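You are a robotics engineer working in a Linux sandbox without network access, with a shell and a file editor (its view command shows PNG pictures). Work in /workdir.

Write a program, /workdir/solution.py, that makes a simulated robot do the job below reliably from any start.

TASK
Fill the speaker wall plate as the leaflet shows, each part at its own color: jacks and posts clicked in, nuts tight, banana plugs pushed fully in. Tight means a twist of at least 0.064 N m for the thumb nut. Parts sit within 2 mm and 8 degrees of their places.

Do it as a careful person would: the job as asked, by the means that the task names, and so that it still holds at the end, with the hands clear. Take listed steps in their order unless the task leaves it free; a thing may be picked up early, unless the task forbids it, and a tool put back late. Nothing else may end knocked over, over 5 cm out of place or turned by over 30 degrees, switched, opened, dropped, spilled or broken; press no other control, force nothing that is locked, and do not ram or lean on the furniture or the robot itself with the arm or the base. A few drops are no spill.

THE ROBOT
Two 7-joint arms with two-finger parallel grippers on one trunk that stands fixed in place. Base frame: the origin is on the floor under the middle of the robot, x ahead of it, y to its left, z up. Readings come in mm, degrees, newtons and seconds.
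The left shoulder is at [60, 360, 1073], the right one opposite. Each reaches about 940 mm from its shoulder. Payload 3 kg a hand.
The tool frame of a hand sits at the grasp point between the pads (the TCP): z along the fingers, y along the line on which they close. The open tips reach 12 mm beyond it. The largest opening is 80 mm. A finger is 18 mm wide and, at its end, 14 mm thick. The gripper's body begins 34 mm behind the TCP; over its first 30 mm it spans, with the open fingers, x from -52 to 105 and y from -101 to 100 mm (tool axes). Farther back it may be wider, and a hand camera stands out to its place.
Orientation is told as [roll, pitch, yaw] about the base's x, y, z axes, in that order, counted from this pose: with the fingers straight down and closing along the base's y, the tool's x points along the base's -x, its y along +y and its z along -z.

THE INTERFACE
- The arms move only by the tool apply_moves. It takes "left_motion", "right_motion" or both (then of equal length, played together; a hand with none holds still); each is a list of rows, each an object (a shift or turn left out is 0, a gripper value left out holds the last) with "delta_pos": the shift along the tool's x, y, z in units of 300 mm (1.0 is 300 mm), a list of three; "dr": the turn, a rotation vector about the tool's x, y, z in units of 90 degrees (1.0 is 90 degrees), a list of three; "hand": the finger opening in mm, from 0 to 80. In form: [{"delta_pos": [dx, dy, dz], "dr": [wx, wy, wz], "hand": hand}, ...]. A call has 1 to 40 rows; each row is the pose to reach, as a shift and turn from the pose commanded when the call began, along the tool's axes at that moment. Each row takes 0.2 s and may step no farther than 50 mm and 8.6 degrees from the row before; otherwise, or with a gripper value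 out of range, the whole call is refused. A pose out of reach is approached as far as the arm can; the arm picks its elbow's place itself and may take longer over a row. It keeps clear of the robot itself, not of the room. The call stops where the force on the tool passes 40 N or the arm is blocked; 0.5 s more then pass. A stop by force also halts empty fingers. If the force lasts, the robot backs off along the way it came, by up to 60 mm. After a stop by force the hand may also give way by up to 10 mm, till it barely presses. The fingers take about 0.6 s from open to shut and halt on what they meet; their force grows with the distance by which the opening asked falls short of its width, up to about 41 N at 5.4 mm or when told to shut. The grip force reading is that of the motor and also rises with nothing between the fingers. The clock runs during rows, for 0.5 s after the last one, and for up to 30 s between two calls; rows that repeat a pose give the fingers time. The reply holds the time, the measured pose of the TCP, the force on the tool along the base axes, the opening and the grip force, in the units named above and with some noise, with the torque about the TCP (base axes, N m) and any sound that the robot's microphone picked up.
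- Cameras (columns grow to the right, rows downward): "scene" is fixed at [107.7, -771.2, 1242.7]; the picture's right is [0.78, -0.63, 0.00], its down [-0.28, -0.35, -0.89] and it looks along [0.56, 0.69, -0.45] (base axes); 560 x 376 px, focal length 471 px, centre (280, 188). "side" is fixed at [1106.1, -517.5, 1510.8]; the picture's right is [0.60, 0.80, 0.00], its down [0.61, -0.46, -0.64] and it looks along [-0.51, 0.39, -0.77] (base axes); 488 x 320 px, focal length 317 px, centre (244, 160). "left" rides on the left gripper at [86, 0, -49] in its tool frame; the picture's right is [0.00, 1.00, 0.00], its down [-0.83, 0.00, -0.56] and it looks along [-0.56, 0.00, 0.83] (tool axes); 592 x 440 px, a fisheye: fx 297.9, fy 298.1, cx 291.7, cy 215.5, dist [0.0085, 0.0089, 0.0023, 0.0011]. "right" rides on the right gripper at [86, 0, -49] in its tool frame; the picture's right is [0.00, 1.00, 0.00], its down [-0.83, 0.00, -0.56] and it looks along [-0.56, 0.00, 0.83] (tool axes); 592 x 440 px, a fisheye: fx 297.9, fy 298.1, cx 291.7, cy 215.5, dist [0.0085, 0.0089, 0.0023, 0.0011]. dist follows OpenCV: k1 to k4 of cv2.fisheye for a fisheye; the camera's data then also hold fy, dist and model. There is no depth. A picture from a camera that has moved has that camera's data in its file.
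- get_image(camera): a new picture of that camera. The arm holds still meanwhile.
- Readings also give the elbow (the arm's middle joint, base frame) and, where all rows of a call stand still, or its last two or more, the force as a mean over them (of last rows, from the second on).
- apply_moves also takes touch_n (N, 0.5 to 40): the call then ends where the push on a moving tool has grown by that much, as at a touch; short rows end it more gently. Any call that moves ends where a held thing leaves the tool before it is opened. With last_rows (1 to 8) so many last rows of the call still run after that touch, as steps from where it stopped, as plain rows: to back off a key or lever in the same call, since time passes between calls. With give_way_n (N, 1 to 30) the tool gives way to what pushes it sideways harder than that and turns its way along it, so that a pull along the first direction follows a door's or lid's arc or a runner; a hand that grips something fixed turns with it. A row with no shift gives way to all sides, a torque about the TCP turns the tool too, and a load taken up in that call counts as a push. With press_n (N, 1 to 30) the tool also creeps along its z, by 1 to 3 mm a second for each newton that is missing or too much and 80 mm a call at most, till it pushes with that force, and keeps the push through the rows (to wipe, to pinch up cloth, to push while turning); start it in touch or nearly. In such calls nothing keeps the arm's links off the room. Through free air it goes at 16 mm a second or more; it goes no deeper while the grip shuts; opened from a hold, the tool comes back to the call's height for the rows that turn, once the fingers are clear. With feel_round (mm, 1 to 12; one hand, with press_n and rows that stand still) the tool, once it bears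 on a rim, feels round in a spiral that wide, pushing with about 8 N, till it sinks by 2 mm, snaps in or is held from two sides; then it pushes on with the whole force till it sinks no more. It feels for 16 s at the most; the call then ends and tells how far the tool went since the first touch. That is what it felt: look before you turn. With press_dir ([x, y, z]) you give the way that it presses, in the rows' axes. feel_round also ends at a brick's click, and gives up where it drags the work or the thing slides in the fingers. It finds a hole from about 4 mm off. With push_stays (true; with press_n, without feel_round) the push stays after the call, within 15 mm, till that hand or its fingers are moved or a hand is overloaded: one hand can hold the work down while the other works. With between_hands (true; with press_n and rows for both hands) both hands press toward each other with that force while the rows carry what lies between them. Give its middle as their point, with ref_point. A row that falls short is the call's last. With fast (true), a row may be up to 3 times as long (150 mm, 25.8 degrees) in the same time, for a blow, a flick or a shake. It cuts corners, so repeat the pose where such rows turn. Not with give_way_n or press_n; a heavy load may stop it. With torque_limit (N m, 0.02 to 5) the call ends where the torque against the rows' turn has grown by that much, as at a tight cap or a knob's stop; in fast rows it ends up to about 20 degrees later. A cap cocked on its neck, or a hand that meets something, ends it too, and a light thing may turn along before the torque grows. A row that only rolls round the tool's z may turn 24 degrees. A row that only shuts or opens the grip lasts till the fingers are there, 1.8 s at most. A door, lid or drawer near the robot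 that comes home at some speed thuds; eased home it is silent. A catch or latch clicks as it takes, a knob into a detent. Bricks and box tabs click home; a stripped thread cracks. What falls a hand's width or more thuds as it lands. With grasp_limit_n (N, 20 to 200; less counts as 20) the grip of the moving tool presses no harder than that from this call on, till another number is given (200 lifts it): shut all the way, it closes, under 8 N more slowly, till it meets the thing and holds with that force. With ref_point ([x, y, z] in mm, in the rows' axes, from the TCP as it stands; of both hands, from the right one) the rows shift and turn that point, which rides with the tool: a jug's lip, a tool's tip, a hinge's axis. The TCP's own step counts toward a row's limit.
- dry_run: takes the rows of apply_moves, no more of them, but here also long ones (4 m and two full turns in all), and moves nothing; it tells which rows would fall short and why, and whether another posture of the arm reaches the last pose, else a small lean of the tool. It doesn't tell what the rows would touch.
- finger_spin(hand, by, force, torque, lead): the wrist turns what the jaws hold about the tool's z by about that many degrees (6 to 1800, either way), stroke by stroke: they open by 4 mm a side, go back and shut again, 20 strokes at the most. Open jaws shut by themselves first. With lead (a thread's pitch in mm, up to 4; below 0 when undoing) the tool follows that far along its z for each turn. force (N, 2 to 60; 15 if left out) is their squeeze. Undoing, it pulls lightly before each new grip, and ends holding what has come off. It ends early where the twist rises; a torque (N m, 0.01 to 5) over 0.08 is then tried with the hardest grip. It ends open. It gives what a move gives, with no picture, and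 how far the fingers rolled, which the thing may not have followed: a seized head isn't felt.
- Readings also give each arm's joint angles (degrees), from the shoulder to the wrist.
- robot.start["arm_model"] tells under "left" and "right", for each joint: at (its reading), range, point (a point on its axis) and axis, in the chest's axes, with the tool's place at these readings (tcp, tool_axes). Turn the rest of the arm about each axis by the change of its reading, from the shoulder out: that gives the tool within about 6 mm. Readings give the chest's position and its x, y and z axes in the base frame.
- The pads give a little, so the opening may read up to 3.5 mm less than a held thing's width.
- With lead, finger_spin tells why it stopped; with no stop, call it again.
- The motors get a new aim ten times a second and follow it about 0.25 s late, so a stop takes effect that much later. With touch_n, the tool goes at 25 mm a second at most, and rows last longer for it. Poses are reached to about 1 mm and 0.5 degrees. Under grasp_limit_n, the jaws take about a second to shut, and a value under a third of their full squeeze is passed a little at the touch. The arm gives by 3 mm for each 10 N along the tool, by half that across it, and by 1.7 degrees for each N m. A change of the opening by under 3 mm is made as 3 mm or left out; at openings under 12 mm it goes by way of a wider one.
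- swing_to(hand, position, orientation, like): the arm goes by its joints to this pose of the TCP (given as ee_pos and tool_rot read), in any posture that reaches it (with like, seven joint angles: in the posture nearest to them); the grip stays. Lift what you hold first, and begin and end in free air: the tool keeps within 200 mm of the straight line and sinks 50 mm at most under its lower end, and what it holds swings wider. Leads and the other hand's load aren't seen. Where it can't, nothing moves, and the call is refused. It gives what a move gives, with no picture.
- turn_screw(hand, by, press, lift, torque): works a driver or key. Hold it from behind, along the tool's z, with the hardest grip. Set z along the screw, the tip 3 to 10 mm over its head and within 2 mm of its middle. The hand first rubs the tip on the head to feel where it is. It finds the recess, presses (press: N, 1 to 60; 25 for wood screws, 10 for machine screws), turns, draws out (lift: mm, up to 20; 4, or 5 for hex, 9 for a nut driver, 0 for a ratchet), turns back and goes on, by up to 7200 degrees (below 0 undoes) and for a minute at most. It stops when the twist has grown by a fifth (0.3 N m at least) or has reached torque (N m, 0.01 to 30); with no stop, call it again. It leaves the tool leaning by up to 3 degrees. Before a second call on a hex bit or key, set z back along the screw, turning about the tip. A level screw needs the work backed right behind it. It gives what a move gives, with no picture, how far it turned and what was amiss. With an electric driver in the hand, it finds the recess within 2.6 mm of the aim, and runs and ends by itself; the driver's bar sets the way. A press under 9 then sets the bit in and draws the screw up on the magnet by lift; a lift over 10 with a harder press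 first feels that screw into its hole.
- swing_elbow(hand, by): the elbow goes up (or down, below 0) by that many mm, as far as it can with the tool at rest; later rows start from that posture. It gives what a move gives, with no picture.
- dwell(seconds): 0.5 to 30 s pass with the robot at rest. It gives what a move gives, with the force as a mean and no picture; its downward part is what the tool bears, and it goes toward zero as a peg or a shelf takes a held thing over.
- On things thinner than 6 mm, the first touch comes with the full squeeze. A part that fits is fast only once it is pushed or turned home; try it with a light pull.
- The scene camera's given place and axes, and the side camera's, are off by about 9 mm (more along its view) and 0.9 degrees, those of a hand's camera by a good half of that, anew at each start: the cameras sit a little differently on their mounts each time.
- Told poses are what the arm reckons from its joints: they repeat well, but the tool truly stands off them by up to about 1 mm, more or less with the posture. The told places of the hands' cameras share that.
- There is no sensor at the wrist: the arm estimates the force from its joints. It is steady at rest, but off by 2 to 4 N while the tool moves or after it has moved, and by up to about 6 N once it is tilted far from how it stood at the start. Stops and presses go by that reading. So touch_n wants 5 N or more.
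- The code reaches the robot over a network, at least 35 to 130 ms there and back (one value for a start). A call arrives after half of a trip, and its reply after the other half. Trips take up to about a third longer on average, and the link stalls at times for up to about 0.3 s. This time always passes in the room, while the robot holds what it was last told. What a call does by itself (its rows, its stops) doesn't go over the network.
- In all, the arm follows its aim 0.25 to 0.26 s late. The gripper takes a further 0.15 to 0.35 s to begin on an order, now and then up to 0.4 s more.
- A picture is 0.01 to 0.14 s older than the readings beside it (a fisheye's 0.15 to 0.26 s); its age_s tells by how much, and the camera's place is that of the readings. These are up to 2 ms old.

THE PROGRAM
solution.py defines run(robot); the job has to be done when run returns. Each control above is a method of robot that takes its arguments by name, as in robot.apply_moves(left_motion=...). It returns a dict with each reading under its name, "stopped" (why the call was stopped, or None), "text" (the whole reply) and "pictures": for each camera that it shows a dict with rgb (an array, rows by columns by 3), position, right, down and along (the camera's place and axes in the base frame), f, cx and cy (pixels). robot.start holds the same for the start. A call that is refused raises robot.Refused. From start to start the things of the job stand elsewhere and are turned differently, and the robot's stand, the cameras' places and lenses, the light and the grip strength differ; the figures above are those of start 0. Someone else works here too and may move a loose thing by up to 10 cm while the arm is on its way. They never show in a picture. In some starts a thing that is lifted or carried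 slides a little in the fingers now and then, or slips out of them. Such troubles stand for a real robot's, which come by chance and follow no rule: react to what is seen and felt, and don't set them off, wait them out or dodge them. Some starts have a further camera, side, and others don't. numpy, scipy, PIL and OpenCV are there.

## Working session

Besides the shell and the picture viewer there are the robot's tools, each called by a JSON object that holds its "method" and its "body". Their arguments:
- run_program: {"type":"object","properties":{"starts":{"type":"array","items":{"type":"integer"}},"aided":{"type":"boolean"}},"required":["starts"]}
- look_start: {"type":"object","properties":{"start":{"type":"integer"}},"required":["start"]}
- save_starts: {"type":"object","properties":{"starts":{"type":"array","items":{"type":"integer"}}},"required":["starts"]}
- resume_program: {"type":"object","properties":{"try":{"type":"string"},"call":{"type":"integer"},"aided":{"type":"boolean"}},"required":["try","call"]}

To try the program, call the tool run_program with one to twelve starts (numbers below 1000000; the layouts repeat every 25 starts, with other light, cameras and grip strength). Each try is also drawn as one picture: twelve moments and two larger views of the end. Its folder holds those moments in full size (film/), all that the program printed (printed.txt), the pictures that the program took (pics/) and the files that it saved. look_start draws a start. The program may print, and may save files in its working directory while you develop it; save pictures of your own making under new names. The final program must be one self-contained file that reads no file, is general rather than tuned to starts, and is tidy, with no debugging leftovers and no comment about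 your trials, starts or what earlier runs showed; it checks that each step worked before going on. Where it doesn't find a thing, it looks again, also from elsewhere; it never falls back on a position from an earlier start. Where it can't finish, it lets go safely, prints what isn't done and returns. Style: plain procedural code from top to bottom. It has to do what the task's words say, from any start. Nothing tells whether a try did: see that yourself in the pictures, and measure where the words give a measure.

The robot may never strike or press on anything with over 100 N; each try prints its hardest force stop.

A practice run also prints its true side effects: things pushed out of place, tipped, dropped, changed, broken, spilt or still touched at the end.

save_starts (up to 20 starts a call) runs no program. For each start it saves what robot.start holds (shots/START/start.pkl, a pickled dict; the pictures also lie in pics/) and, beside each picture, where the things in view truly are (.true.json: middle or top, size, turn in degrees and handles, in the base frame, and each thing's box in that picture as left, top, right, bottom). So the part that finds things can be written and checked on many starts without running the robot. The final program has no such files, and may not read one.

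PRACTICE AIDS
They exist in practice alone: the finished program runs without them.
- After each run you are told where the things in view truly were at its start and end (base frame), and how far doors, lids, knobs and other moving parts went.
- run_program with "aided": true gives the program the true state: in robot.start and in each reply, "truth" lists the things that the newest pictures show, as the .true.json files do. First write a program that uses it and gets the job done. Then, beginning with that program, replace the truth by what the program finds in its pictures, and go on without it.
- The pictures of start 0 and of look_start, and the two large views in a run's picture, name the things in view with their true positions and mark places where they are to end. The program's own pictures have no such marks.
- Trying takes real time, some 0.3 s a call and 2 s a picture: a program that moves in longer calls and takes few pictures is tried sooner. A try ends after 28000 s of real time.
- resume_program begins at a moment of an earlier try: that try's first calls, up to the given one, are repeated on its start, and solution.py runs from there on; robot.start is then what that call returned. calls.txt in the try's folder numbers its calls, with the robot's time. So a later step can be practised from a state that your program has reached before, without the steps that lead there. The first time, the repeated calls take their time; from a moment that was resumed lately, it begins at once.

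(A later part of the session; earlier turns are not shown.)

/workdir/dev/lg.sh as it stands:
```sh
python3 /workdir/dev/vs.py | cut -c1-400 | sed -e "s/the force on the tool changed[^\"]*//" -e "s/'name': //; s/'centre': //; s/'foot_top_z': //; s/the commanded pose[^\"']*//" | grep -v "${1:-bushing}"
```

```bash
cd /workdir/runs; for d in 021 022; do echo "### $d"; cat ${d}_start22/log.txt | grep -v "bushing" | sed -e "s/'name': //; s/'centre': //; s/'foot_top_z': //; s/err \(\[[^]]*\]\) \[[^]]*\]/e\1/; s/ t [0-9.]* rt [0-9]*//" | grep -v "binding post" | cut -c1-150 | head -42; done
```

```text
### 021
1 grip r [ 708.5 -242.3  820.3] e[0.1 0.  0.1] F [0.8, 0.6, -0.8] Tz -0.01 o 25.2 0.0 
2 go r [ 710.1 -242.2  841.1] e[ 0.1  0.1 -0.9] F [1.2, 0.3, -1.1] Tz -0.04 o 25.2 0.1 
3 grip r [ 710.  -242.2  842.1] e[-0.   0.1  0.1] F [1.3, -0.8, -0.2] Tz -0.03 o 0.0 20.3 
4 roll-100 yaw 100.2 r [ 710.  -242.3  841.9]  F [-0.7, -0.2, -0.7] Tz -0.04 o 0.0 20.6 
5 go r [ 710.5 -241.9  836. ] e[0.5 0.4 0. ] F [0.5, -0.2, 0.5] Tz -0.04 o 0.0 21.0 
6 go r [ 710.3 -241.9  834.9] e[ 0.2  0.4 -0.1] F [0.2, -0.1, -0.6] Tz -0.02 o 0.0 20.8 
7 go r [ 710.4 -241.9  834.5] e[0.4 0.4 0.5] F [0.6, 1.0, 0.7] Tz -0.01 o 0.0 20.8 
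8 go r [ 710.4 -241.9  834.5] e[0.4 0.4 1.5] F [-0.1, 0.9, 3.7] Tz -0.01 o 0.0 20.6 
   T {'thumb nut', [710.0, -242.0, 814.0], 'yaw': -178.0, 'tilt': 0, [805.0, 822.0]}
10 roll200 yaw -100.1 r [ 710.1 -242.4  834.3]  F [-0.6, -0.6, 2.5] Tz -0.02 o 0.0 20.7 
   T {'thumb nut', [710.0, -242.0, 813.0], 'yaw': 10.0, 'tilt': 0, [805.0, 822.0]}
12 go r [ 709.7 -242.1  837.4] e[-0.3  0.2 -0.6] F [-0.5, -1.0, 0.9] Tz -0.07 o 0.0 20.7 
13 roll-200 yaw 100.4 r [ 709.7 -242.5  837.2]  F [1.2, -0.5, 0.1] Tz -0.05 o 0.0 21.0 
14 go r [ 710.1 -242.4  834.1] e[ 0.1 -0.1  1.6] F [0.6, -0.6, 1.7] Tz -0.03 o 0.0 21.1 
15 roll200 yaw -100.1 r [ 710.5 -242.5  833.7]  F [-0.1, -0.5, 2.8] Tz -0.01 o 0.0 21.2 
   T {'thumb nut', [710.0, -242.0, 813.0], 'yaw': -169.0, 'tilt': 0, [804.0, 821.0]}
17 go r [ 710.  -241.9  837. ] e[-0.   0.4 -0.5] F [0.1, 0.1, -1.4] Tz -0.04 o 0.0 21.1 
18 roll-200 yaw 100.2 r [ 710.  -243.6  836.8]  F [0.5, 0.1, 0.5] Tz 0.02 o 0.0 20.7 
19 go r [ 710.2 -242.   833.5] e[0.2 0.3 1.6] F [-0.5, 1.1, 2.6] Tz 0.05 o 0.0 20.7 
20 roll200 yaw -99.9 r [ 710.3 -242.   833.1]  F [-0.2, 1.1, 2.4] Tz 0.01 o 0.0 20.5 
   T {'thumb nut', [710.0, -242.0, 812.0], 'yaw': 25.0, 'tilt': 0, [804.0, 821.0]}
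22 go r [ 709.9 -242.3  836.4] e[-0.1  0.  -0.5] F [0.2, -0.9, -1.1] Tz -0.07 o 0.0 20.5 
23 roll-200 yaw 100.6 r [ 709.8 -242.6  836.1]  F [0.4, 1.1, -1.6] Tz -0.02 o 0.0 20.9 
24 go r [ 710.3 -242.6  833.2] e[ 0.2 -0.3  1.8] F [0.5, -0.6, 2.3] Tz 0.0 o 0.0 20.7 
25 roll200 yaw -100.2 r [ 710.4 -242.9  832.8]  F [-0.1, -0.2, 1.0] Tz -0.04 o 0.0 20.9 
   T {'thumb nut', [710.0, -242.0, 812.0], 'yaw': -141.0, 'tilt': 0, [803.0, 820.0]}
27 go r [ 709.8 -242.5  836.5] e[-0.2 -0.2  0.1] F [0.3, 0.7, -1.4] Tz -0.03 o 0.0 20.5 
28 roll-200 yaw 100.6 r [ 710.1 -242.1  836.1]  F [0.9, 0.8, -1.2] Tz -0.03 o 0.0 20.7 
29 go r [ 710.4 -242.4  832.6] e[ 0.4 -0.1  1.8] F [-1.1, -0.4, 4.1] Tz 0.02 o 0.0 20.6 
30 roll200 yaw -99.9 r [ 710.4 -242.2  832.1]  F [0.1, 1.0, 1.7] Tz -0.01 o 0.0 21.0 
   T {'thumb nut', [710.0, -242.0, 811.0], 'yaw': 42.0, 'tilt': 0, [803.0, 820.0]}
32 go r [ 710.1 -242.3  835.9] e[0.1 0.  0.1] F [0.6, -0.3, -1.0] Tz -0.04 o 0.0 20.4 
33 roll-200 yaw 100.7 r [ 709.6 -242.3  836.1]  F [-0.7, 1.0, -0.4] Tz 0.01 o 0.0 20.7 
34 go r [ 710.  -242.4  832.2] e[-0.  -0.1  1.9] F [-0.3, 0.2, 4.0] Tz 0.03 o 0.0 20.6 
35 roll200 yaw -100.2 r [ 709.8 -241.9  831.8]  F [0.0, -1.1, 2.0] Tz 0.02 o 0.0 20.9 
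   T {'thumb nut', [710.0, -242.0, 811.0], 'yaw': -114.0, 'tilt': 0, [802.0, 819.0]}
37 go r [ 710.  -241.7  834.6] e[-0.   0.6 -0.7] F [0.8, -0.4, -0.2] Tz 0.04 o 0.0 20.9 
38 roll-200 yaw 100.5 r [ 710.1 -242.   834.5]  F [0.5, 0.6, -0.9] Tz -0.08 o 0.0 21.1 
39 go r [ 710.4 -242.2  831.8] e[0.4 0.1 1.8] F [-0.6, -1.8, 3.3] Tz -0.04 o 0.0 20.6 
### 022
1 go r [ 710.3 -242.   831.7] e[0.2 0.3 1.7] F [-0.4, -0.8, 5.1] Tz -0.04 o 0.0 20.8 
2 roll200 yaw -99.9 r [ 710.7 -243.3  831.6]  F [-0.9, -2.7, 3.9] Tz 0.02 o 0.0 20.8 
   T {'thumb nut', [710.0, -242.0, 811.0], 'yaw': -164.0, 'tilt': 0, [802.0, 819.0]}
4 go r [ 709.4 -242.4  834.6] e[-0.6 -0.1 -1.4] F [-0.2, 0.5, -1.1] Tz 0.08 o 0.0 21.4 
5 roll-200 yaw 100.8 r [ 709.3 -242.1  833.8]  F [0.4, 0.8, 1.2] Tz -0.08 o 0.0 20.9 
6 go r [ 710.2 -242.8  831.6] e[ 0.2 -0.5  2.1] F [-2.5, -0.8, 9.1] Tz -0.07 o 0.0 20.9 
7 roll200 yaw -100.0 r [ 710.4 -242.5  831.5]  F [-1.6, -0.6, 5.4] Tz 0.03 o 0.0 20.5 ['heard: pop']
   T {'thumb nut', [711.0, -241.0, 811.0], 'yaw': 139.0, 'tilt': 0, [802.0, 819.0]}
9 go r [ 709.9 -242.6  833.7] e[-0.1 -0.3 -1.8] F [0.8, 0.2, -0.1] Tz -0.02 o 0.0 20.9 ['heard: snap']
10 roll-200 yaw 100.7 r [ 710.4 -242.4  834.1]  F [-0.2, 1.1, 0.0] Tz 0.07 o 0.0 20.6 
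11 go r [ 710.3 -242.5  831.3] e[ 0.2 -0.2  2.3] F [-4.6, -0.7, 8.7] Tz 0.13 o 0.0 20.9 
12 roll200 yaw -100.0 r [ 710.6 -243.9  831.5]  F [0.4, -1.6, 7.7] Tz 0.06 o 0.0 20.4 ['heard: pop']
   T {'thumb nut', [709.0, -241.0, 811.0], 'yaw': 96.0, 'tilt': 0, [802.0, 819.0]}
14 go r [ 709.8 -242.7  833.6] e[-0.2 -0.4 -1.4] F [1.3, -0.4, -0.5] Tz -0.01 o 0.0 21.0 ['heard: snap']
15 roll-200 yaw 100.5 r [ 709.8 -242.1  833.8]  F [0.8, 0.4, -0.6] Tz 0.02 o 0.0 20.5 
16 go r [ 709.8 -242.4  835.9] e[-0.2 -0.1 -2.1] F [0.6, 0.0, -1.4] Tz 0.01 o 0.0 21.2 
17 go r [ 709.4 -242.8  836.1] e[-0.6 -0.5 -1.9] F [1.4, 0.5, -0.6] Tz -0.03 o 25.0 0.0 
18 go r [ 709.5 -242.7  824.7] e[-0.5 -0.4 -1.3] F [0.7, -0.9, 0.6] Tz 0.03 o 25.0 0.0 
19 grip r [ 709.6 -242.7  824.6] e[-0.4 -0.4 -1.4] F [0.5, 0.7, -0.4] Tz 0.05 o 17.0 18.7 ['heard: pop']
     shut Tz [-0.13, 0.08, 0.05] [0.6, 0.6, -0.6] [-0.2, -0.2, 40.2] False
20 roll30 yaw 10.0 r [ 709.8 -242.6  824.6]  F [-1.1, 0.0, -0.4] Tz -0.03 o 17.0 18.7 
     turned Tz [-0.05, -0.15, -0.04] [-1.2, 0.3, -0.5] [0.1, -0.3, 10.0] False
     turned Tz [-0.04, -0.14, -0.03] [-1.1, 0.2, -0.4] [0.1, -0.3, 10.0] False
21 grip r [ 709.9 -242.5  824.6] e[-0.1 -0.2 -1.4] F [-1.4, 0.2, -0.4] Tz -0.03 o 25.2 0.1 
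     open Tz [-0.03, -0.16, -0.03] [-1.4, 0.2, -0.4] [0.1, -0.3, 10.0] False
   T {'thumb nut', [711.0, -242.0, 811.0], 'yaw': 67.0, 'tilt': 0, [802.0, 819.0]}
23 roll-30 yaw 40.5 r [ 710.1 -241.9  823.9]  F [-0.4, 0.7, -1.2] Tz 0.0 o 25.2 0.1 
24 grip r [ 710.2 -242.6  824. ] e[ 0.2 -0.3 -2. ] F [-0.5, -0.1, -0.6] Tz -0.04 o 17.0 19.7 
     shut Tz [-0.05, -0.07, -0.04] [-0.7, -0.1, -0.6] [-0.1, -0.2, 40.0] False
25 roll30 yaw 10.2 r [ 709.7 -242.1  824.2]  F [1.3, 0.4, 0.6] Tz -0.01 o 17.0 19.6 
     turned Tz [-0.02, 0.16, 0.01] [0.1, -0.1, -0.3] [0.1, -0.3, 10.2] False
     turned Tz [-0.03, 0.16, 0.01] [0.2, -0.2, -0.3] [0.1, -0.3, 10.2] False
26 grip r [ 709.9 -242.7  824.1] e[-0.1 -0.4 -1.9] F [0.2, -0.1, -0.3] Tz 0.01 o 25.2 0.0 
     open Tz [-0.01, 0.17, 0.01] [0.3, -0.2, -0.1] [0.1, -0.3, 10.2] False
   T {'thumb nut', [710.0, -242.0, 811.0], 'yaw': 37.0, 'tilt': 0, [802.0, 819.0]}
28 roll-30 yaw 40.7 r [ 709.8 -242.   824.4]  F [-0.9, 0.2, 0.0] Tz 0.0 o 25.2 0.0 
29 grip r [ 709.9 -242.4  824.2] e[-0.1 -0.1 -1.8] F [-0.1, -0.3, -1.3] Tz 0.0 o 17.0 19.2 
     shut Tz [0.03, 0.03, -0.01] [0.3, -0.2, -1.4] [-0.1, -0.2, 40.0] False
30 roll30 yaw 10.2 r [ 709.7 -242.6  824.4]  F [0.1, 0.6, -0.4] Tz 0.03 o 17.0 19.1 
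     turned Tz [-0.13, 0.04, 0.04] [0.4, 0.7, -0.1] [0.1, -0.3, 10.2] False
     turned Tz [-0.14, 0.03, 0.03] [0.3, 0.7, -0.3] [0.1, -0.3, 10.2] False
31 grip r [ 709.7 -242.6  824.4] e[-0.3 -0.3 -1.6] F [0.3, 0.8, 0.0] Tz 0.04 o 25.2 0.1 
```

```bash
cd /workdir/runs; f(){ cat $1/log.txt | grep -v "bushing" | sed -e "s/'name': //; s/'centre': //; s/'foot_top_z': //; s/err \(\[[^]]*\]\) \[[^]]*\]/e\1/; s/ t [0-9.]* rt [0-9]*//; s/the force on the tool changed[^\"]*//; s/the commanded pose[^\"']*//" | grep -v "binding post" | cut -c1-170; }; echo 027; f 027_start22 | grep -v "thumb nut" | tail -22; echo 028;  f 028_start22 | grep -v "thumb nut"; echo 029; f 029_start22 | grep -v "thumb nut"
```

```text
027
23 roll15 yaw -4.7 r [ 709.6 -242.3  827.2]  F [-0.4, 0.0, -1.5] Tz 0.31 o 17.0 17.7 
     turned Tz [-0.04, -0.14, 0.29] [-0.7, -0.2, -1.4] [0.1, 0.0, -4.6] False
24 grip r [ 709.6 -242.3  827.2] e[-0.4 -0.1  0.2] F [-0.4, -0.4, -1.6] Tz 0.14 o 25.2 0.0 
     open Tz [-0.05, -0.12, 0.14] [-0.2, -0.2, -1.5] [0.1, 0.0, -5.1] False
26 roll-15 yaw 10.1 r [ 709.8 -242.5  827.3]  F [1.4, -0.6, -0.3] Tz -0.07 o 25.2 0.0 
27 go r [ 709.4 -242.7  866.4] e[-0.6 -0.5 -0.6] F [-0.3, -0.3, -0.7] Tz 0.09 o 25.2 0.0 
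28 go r [ 709.5 -417.4  848.9] e[-0.5 -0.4 -1.1] F [0.2, -0.2, 0.6] Tz 0.06 o 25.2 0.1 
29 go r [ 709.8 -417.3  789. ] e[-0.2 -0.3 -1. ] F [0.3, 0.4, 0.3] Tz 0.05 o 25.2 0.0 
30 grip r [ 709.8 -417.3  789. ] e[-0.2 -0.3 -1. ] F [0.3, 0.2, 0.4] Tz 0.04 o 11.8 39.1 
31 go r [ 709.5 -417.   819.4] e[-0.5  0.  -0.6] F [-0.2, 0.6, 0.4] Tz -0.03 o 11.8 39.4 
32 go r [ 709.9 -417.5  889. ] e[-0.1 -0.5 -1. ] F [0.5, 0.0, -1.4] Tz 0.07 o 11.8 39.4 
33 go r [ 709.5 -242.3  878.9] e[-0.5 -0.1 -0.6] F [-0.2, 0.7, 0.5] Tz 0.05 o 11.8 39.5 
   T {'banana plug', [710.0, -242.0, 856.0], 'yaw': -90.0, 'tilt': 0, [831.0, 882.0]}
35 touch r [ 710.1 -242.4  848.5] e[ 0.1 -0.2 14. ] F [1.0, 0.7, 1.0] Tz 0.03 o 11.8 39.6 ["stopped in row 19 (right hand): "]
   T {'banana plug', [710.0, -242.0, 826.0], 'yaw': -90.0, 'tilt': 0, [800.0, 851.0]}
37 touch r [ 710.2 -242.4  848.5] e[ 0.1  0.  20. ] F [1.1, 0.2, -0.1] Tz 0.07 o 11.8 39.0 ["stopped in row 4 (right hand): "]
   T {'banana plug', [710.0, -242.0, 826.0], 'yaw': -90.0, 'tilt': 0, [800.0, 851.0]}
39 touch r [ 710.6 -242.5  848.3] e[ 0.4 -0.1 19.8] F [0.6, 0.8, 0.4] Tz 0.07 o 11.8 38.7 ['heard: pop', "stopped in row 6 (right hand): "]
   T {'banana plug', [710.0, -242.0, 826.0], 'yaw': -90.0, 'tilt': 1, [800.0, 851.0]}
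41 grip r [ 709.8 -242.6  848.3] e[-0.8 -0.1  0. ] F [0.4, 1.1, -0.2] Tz 0.03 o 25.8 0.0 
42 go r [ 709.9 -242.9  887.7] e[-0.7 -0.4 -0.6] F [0.5, 0.1, 0.4] Tz -0.02 o 25.8 0.1 
   T {'banana plug', [709.0, -242.0, 826.0], 'yaw': -90.0, 'tilt': 0, [800.0, 851.0]}
028
1 go r [ 709.8 -242.5  815.2] e[ -0.2  -0.3 -52.8] F [1.5, 0.5, 0.1] Tz -0.06 o 25.2 0.1 
2 go r [ 709.9 -242.5  811.2] e[ -0.1  -0.3 -52.8] F [0.3, 0.6, 0.8] Tz 0.04 o 25.2 0.1 
3 go r [ 710.1 -242.2  806.6] e[  0.1   0.  -53.4] F [0.6, -0.3, 0.7] Tz 0.11 o 25.2 0.0 
4 go r [ 709.9 -242.7  803.2] e[ -0.1  -0.5 -52.8] F [0.6, 0.6, 1.2] Tz 0.09 o 25.2 0.1 
5 go r [ 709.9 -242.4  800.5] e[ -0.1  -0.2 -52.5] F [-0.1, 1.1, 0.5] Tz 0.02 o 25.2 0.0 
6 go r [ 709.8 -242.5  799.5] e[ -0.2  -0.3 -52.5] F [0.9, 1.0, 0.5] Tz 0.06 o 25.2 0.0 
7 go r [ 709.8 -242.5  798.6] e[ -0.2  -0.3 -52.4] F [2.1, 1.0, 0.1] Tz 0.03 o 25.2 0.1 
8 go r [ 710.  -242.3  797.5] e[  0.   -0.1 -52.5] F [1.9, 0.1, 0.4] Tz 0.02 o 25.2 0.0 
9 go r [ 710.  -242.3  797.4] e[  0.   -0.1 -51.6] F [1.4, 0.0, 2.7] Tz 0.01 o 25.2 0.2 
10 go r [ 710.  -242.3  797.4] e[  0.1  -0.1 -50.6] F [0.5, -0.4, 5.0] Tz 0.0 o 25.2 0.1 
11 go r [ 710.  -242.3  797.4] e[  0.4  -0.1 -49.6] F [-0.3, -0.5, 6.9] Tz 0.02 o 25.2 0.1 
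12 go r [ 710.  -242.3  797.4] e[  0.6  -0.1 -48.6] F [-1.3, -0.5, 8.9] Tz 0.01 o 25.2 0.0 
13 go r [ 710.  -242.3  797.4] e[  0.9  -0.1 -47.6] F [0.3, -1.4, 10.1] Tz 0.03 o 25.2 0.2 
14 go r [ 710.  -242.3  797.4] e[  1.1  -0.1 -46.6] F [0.8, 0.1, 11.5] Tz 0.03 o 25.2 0.0 
15 go r [ 710.  -242.3  797.4] e[  1.4  -0.1 -45.6] F [0.1, -0.2, 13.5] Tz 0.03 o 25.2 0.0 
17 go r [ 710.  -242.3  797.4] e[  0.6  -0.1 -48.6] F [-1.4, -0.3, 8.9] Tz 0.01 o 25.2 0.0 
18 go r [ 710.  -242.3  797.4] e[  0.1  -0.1 -50.6] F [0.5, -0.2, 5.1] Tz 0.02 o 25.2 0.0 
19 go r [ 710.  -242.3  797.4] e[  0.   -0.1 -51.6] F [1.5, 0.1, 3.1] Tz 0.0 o 25.2 0.2 
20 go r [ 709.9 -242.3  797.4] e[ -0.1  -0.1 -52.6] F [2.1, 0.2, 0.9] Tz 0.03 o 25.2 0.1 
21 go r [ 709.6 -242.4  798.4] e[ -0.4  -0.2 -52.6] F [1.3, 0.0, 0.7] Tz -0.03 o 25.2 0.1 
22 go r [ 709.7 -242.4  799.5] e[ -0.3  -0.2 -52.5] F [1.1, 0.7, 0.0] Tz 0.05 o 25.2 0.2 
23 go r [ 709.8 -242.4  800.2] e[ -0.2  -0.2 -52.8] F [1.5, 0.0, -0.4] Tz 0.06 o 25.2 0.0 
24 go r [ 709.6 -242.5  801.8] e[ -0.4  -0.3 -53.2] F [0.7, 0.2, 0.5] Tz 0.01 o 25.2 0.1 
029
1 go r [ 709.8 -242.7  867.6] e[-0.2 -0.5 -0.4] F [-0.1, 0.5, 0.2] Tz -0.12 o 11.8 38.7 
2 go r [ 709.9 -242.6  863.7] e[-0.1 -0.4 -0.3] F [-0.2, 1.1, 0.1] Tz -0.14 o 11.8 39.6 
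3 go r [ 709.8 -242.6  859.7] e[-0.2 -0.4 -0.3] F [-0.3, 1.0, -0.3] Tz -0.09 o 11.8 39.0 
4 go r [ 709.5 -242.6  856.1] e[-0.5 -0.4  0.1] F [0.5, 0.0, -0.2] Tz 0.0 o 11.8 39.3 
5 go r [ 709.8 -242.5  852.5] e[-0.2 -0.3 -0.5] F [0.4, 0.7, 0.3] Tz 0.02 o 11.8 39.1 
6 go r [ 709.8 -242.7  851.5] e[-0.2 -0.5 -0.5] F [1.3, 0.7, -0.4] Tz 0.02 o 11.8 38.8 
7 go r [ 710.  -242.6  850.4] e[ 0.  -0.4 -0.6] F [1.6, 0.9, 0.6] Tz 0.0 o 11.8 39.2 
8 go r [ 709.8 -242.5  849.4] e[-0.2 -0.3 -0.6] F [1.8, 0.1, 0.6] Tz 0.0 o 11.8 38.7 
9 go r [ 710.  -242.8  848.5] e[ 0.  -0.6 -0.5] F [1.8, 0.7, -0.5] Tz 0.02 o 11.8 39.2 
10 go r [ 710.1 -242.7  848.4] e[ 0.2 -0.5  0.4] F [1.6, 0.5, 1.9] Tz 0.0 o 11.8 38.4 
11 go r [ 710.1 -242.7  848.4] e[ 0.5 -0.5  1.4] F [1.1, 0.3, 3.8] Tz 0.0 o 11.8 38.0 
12 go r [ 710.  -242.6  848.4] e[ 0.6 -0.4  2.4] F [2.3, -0.4, 4.9] Tz 0.01 o 11.8 39.0 
13 go r [ 709.9 -242.6  848.4] e[ 0.8 -0.4  3.4] F [1.7, 0.0, 5.2] Tz 0.01 o 11.8 38.5 
14 go r [ 710.  -242.5  848.4] e[ 1.1 -0.3  4.4] F [1.0, -0.4, 8.7] Tz 0.01 o 11.8 39.3 
15 go r [ 709.9 -242.6  848.4] e[ 1.3 -0.4  5.4] F [1.9, 0.8, 10.2] Tz 0.01 o 11.8 38.7 
   T {'banana plug', [710.0, -242.0, 826.0], 'yaw': -90.0, 'tilt': 0, [800.0, 851.0]}
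17 go r [ 710.1 -242.6  848.4] e[ 0.7 -0.4  2.4] F [0.2, 0.7, 5.4] Tz 0.02 o 11.8 38.6 
18 go r [ 710.2 -242.5  848.4] e[ 0.3 -0.3  0.4] F [1.6, 1.0, 1.7] Tz 0.02 o 11.8 39.3 
19 go r [ 710.1 -242.5  848.4] e[ 0.1 -0.3 -0.6] F [1.8, 1.1, -0.6] Tz 0.03 o 11.8 39.0 
20 go r [ 710.1 -242.5  849.2] e[ 0.1 -0.3 -0.8] F [1.4, 1.2, -1.0] Tz 0.03 o 11.8 39.1 
21 go r [ 710.3 -242.4  850.3] e[ 0.3 -0.2 -0.7] F [1.2, 1.2, -1.4] Tz 0.05 o 11.8 39.2 
22 go r [ 710.  -242.4  851.1] e[ 0.  -0.2 -0.9] F [1.7, 0.1, -1.2] Tz -0.01 o 11.8 39.2 
23 go r [ 710.  -242.3  852.2] e[ 0.  -0.1 -0.8] F [0.5, 1.0, -0.2] Tz 0.03 o 11.8 38.6 
24 go r [ 710.  -242.4  854.5] e[ 0.  -0.2 -0.5] F [1.4, 0.8, -0.6] Tz -0.01 o 11.8 39.4 
   T {'banana plug', [710.0, -242.0, 832.0], 'yaw': -90.0, 'tilt': 0, [806.0, 857.0]}
```

```bash
cd /workdir/runs; f(){ cat $1/log.txt | grep -v "bushing" | sed -e "s/'name': //; s/'centre': //; s/'foot_top_z': //; s/err \(\[[^]]*\]\) \[[^]]*\]/e\1/; s/ t [0-9.]* rt [0-9]*//; s/the force on the tool changed[^\"]*//; s/the commanded pose[^\"']*//" | grep -v "binding post" | cut -c1-170; }; sed -n '/^def run/,$p' 031_start13/solution.py | cut -c1-260; f 031_start13 | tail -32
```

```text
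def run(robot):
    init(robot); L,R='left','right'; D=rot([0,0,0]); S.data=[]
    T=robot.start['truth']; T=T['things'] if isinstance(T,dict) else T
    p=max([t['centre'] for t in T if t['name']=='banana plug'],key=lambda c:c[1])
    C=np.array([p[0]-24,p[1]+181,740.]); print('C',C,file=S.f)
    pickle.dump(robot.start['arm_model'],open('arm.pkl','wb'))
    purple=C[0]==586
    h,o=(L,R) if purple else (R,L)
    park={L:[420,400,1020],R:[420,-400,1020]}
    go(o,park[o],D)
    J=C+[62.3,277.5 if purple else 230,0]; H=C+[0 if purple else -33,0,44.5]
    go(h,J+[0,0,90],D,hand=34,hold=1); shot(h); go(h,J+[0,0,35],step=15,hold=1); grip(h,0,grasp_limit_n=20); grip(h,0,grasp_limit_n=200); shot(h)
    rel(h,[0,0,25],step=10); rel(h,[0,0,55]); go(h,H+[0,0,42],hold=1); shot(h)
    go(h,H+[0,0,5],step=2,touch_n=6,tag='touch'); shot(h)
    if pose(h)[0][2]>810:
        sync(h); rel(h,[0,0,0],hold=2,press_n=6,feel_round=3,tag='feel'); S.cmd[h]=pose(h)[0],D
        go(h,np.r_[S.cmd[h][0][:2],785],step=2,touch_n=6,tag='touch')
    sync(h); p=S.cmd[h][0]
    for d in (1,3,5,7,9,11,13,15):
        go(h,p+[-.22*d,0,-d],step=1,hold=2)
        if 'heard' in S.r['text']: break
    go(h,pose(h)[0],step=3,hold=1); rel(h,[0,0,3],hold=2,tag='pull'); rel(h,[0,0,-3],hold=1); shot(h)
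    grip(h,34); rel(h,[0,0,40]); grip(h,0); rel(h,[0,0,-40],step=2,touch_n=6,tag='top'); sync(h); rel(h,[0,0,40],hand=60,hold=3); shot(h)
    probe(h,C+[0,30,0],D,796.8); probe(h,C+[-86,227,0],D,761.7)
    go(h,park[h],D)
    probe(o,C+[0,-30,0],rot([0,0,0]),796.8)
43 go r [485.7 -60.5 796.9] e[0.5 0.1 4.1] F [-0.2, -3.5, 13.0] Tz 0.06 o 0.0 22.6 
44 go r [486.  -60.2 800.8] e[ 0.  -0.2  0. ] F [1.4, 0.1, -0.2] Tz -0.03 o 0.0 22.9 
45 go r [485.9 -60.2 871.1] e[-0.1 -0.2  0.3] F [0.7, -1.8, 0.1] Tz 0.0 o 0.0 22.6 
46 go r [400.4 136.8 830.8] e[ 0.4 -0.2 -0.9] F [0.5, -2.1, 1.4] Tz -0.05 o 0.0 23.2 
47 go r [400.4 137.2 765.9] e[0.4 0.2 0.2] F [-0.1, -0.7, 2.3] Tz 0.05 o 0.0 22.4 
48 go r [400.4 137.3 761.9] e[0.5 0.5 1.2] F [-1.6, -0.9, 4.3] Tz 0.04 o 0.0 23.0 
49 go r [400.4 137.3 761.9] e[1.  1.1 4.2] F [-0.6, 0.9, 7.3] Tz 0.02 o 0.0 22.6 
50 go r [400.4 137.3 761.9] e[1.4 1.7 7.2] F [-2.1, -1.6, 14.0] Tz 0.03 o 0.0 22.4 
51 go r [400.4 137.3 761.9] e[ 1.8  2.4 10.2] F [-1.8, -0.5, 19.1] Tz 0.02 o 0.0 23.0 
52 go r [400.4 137.3 761.9] e[ 2.9  4.  10.2] F [0.1, 2.2, 19.9] Tz 0.02 o 0.0 22.7 
53 go r [400.4 137.3 761.9] e[ 0.7  0.7 10.2] F [-4.2, -5.1, 23.1] Tz 0.03 o 0.0 22.6 
54 go r [400.4 137.3 761.9] e[ 3.5  1.2 10.2] F [0.3, -4.9, 22.1] Tz 0.07 o 0.0 22.5 
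55 go r [400.4 137.3 761.9] e[ 0.2  3.5 10.2] F [-4.5, -0.2, 21.6] Tz -0.01 o 0.0 22.8 
56 go r [400.4 137.3 761.9] e[ 1.8  2.4 10.2] F [-2.2, -1.4, 21.6] Tz 0.01 o 0.0 22.6 
57 go r [400.4 137.3 761.9] e[1.  1.1 4.2] F [-1.1, 0.1, 9.6] Tz 0.04 o 0.0 23.0 
58 go r [400.1 136.6 765.4] e[ 0.1 -0.4 -0.3] F [0.3, -1.1, -0.1] Tz 0.03 o 0.0 22.7 
59 go r [400.3 136.9 835.6] e[ 0.3 -0.1 -0.1] F [1.2, 0.2, -1.4] Tz -0.04 o 0.0 22.6 
60 go r [ 418.7 -399.4 1019.9] e[-1.3  0.6 -0.1] F [0.7, 1.6, 1.4] Tz -0.09 o 0.0 22.5 
61 go l [ 485.9 -119.6  866.8] e[-0.1  0.4  0. ] F [-1.1, -2.4, 0.9] Tz -0.02 o 0.0 21.5 
62 go l [ 486.  -119.7  800.5] e[ 0.   0.3 -0.3] F [-1.0, -0.1, -0.9] Tz 0.12 o 0.0 21.4 
63 go l [ 485.3 -120.1  797. ] e[-0.5 -0.3  1.2] F [-1.7, 1.5, 3.6] Tz 0.17 o 0.0 21.7 
64 go l [ 485.3 -120.1  797. ] e[-0.  -0.8  4.2] F [-1.9, 1.7, 8.2] Tz 0.16 o 0.0 21.5 
65 go l [ 485.3 -120.1  797. ] e[ 0.5 -1.4  7.2] F [-4.0, 4.0, 14.5] Tz 0.16 o 0.0 21.1 
66 go l [ 485.3 -120.1  797. ] e[ 1.  -2.  10.2] F [-2.2, 3.5, 19.4] Tz 0.15 o 0.0 21.1 
67 go l [ 485.3 -120.   797.1] e[ 2.3 -3.4 10.3] F [2.4, -1.6, 17.5] Tz 0.16 o 0.0 21.2 
68 go l [ 485.3 -120.1  797. ] e[-0.4 -0.5 10.2] F [-7.2, 9.1, 21.7] Tz 0.13 o 0.0 21.3 
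69 go l [ 485.3 -120.   797. ] e[-0.5 -3.2 10.2] F [-5.0, 1.0, 19.3] Tz 0.19 o 0.0 21.5 
70 go l [ 485.3 -120.1  797. ] e[ 2.5 -0.6 10.2] F [-1.6, 6.1, 20.1] Tz 0.12 o 0.0 21.3 
71 go l [ 485.3 -120.1  797. ] e[ 1.  -2.  10.2] F [-2.2, 3.5, 19.5] Tz 0.15 o 0.0 21.6 
72 go l [ 485.3 -120.1  797. ] e[-0.  -0.8  4.2] F [-1.8, 1.5, 8.1] Tz 0.14 o 0.0 21.6 
73 go l [ 485.3 -120.3  799.8] e[-0.7 -0.3 -1. ] F [0.0, -0.5, 1.5] Tz -0.11 o 0.0 22.2 
74 go l [ 486.  -119.5  870.7] e[ 0.   0.5 -0.1] F [-0.2, -1.7, -0.1] Tz -0.07 o 0.0 20.9 
```

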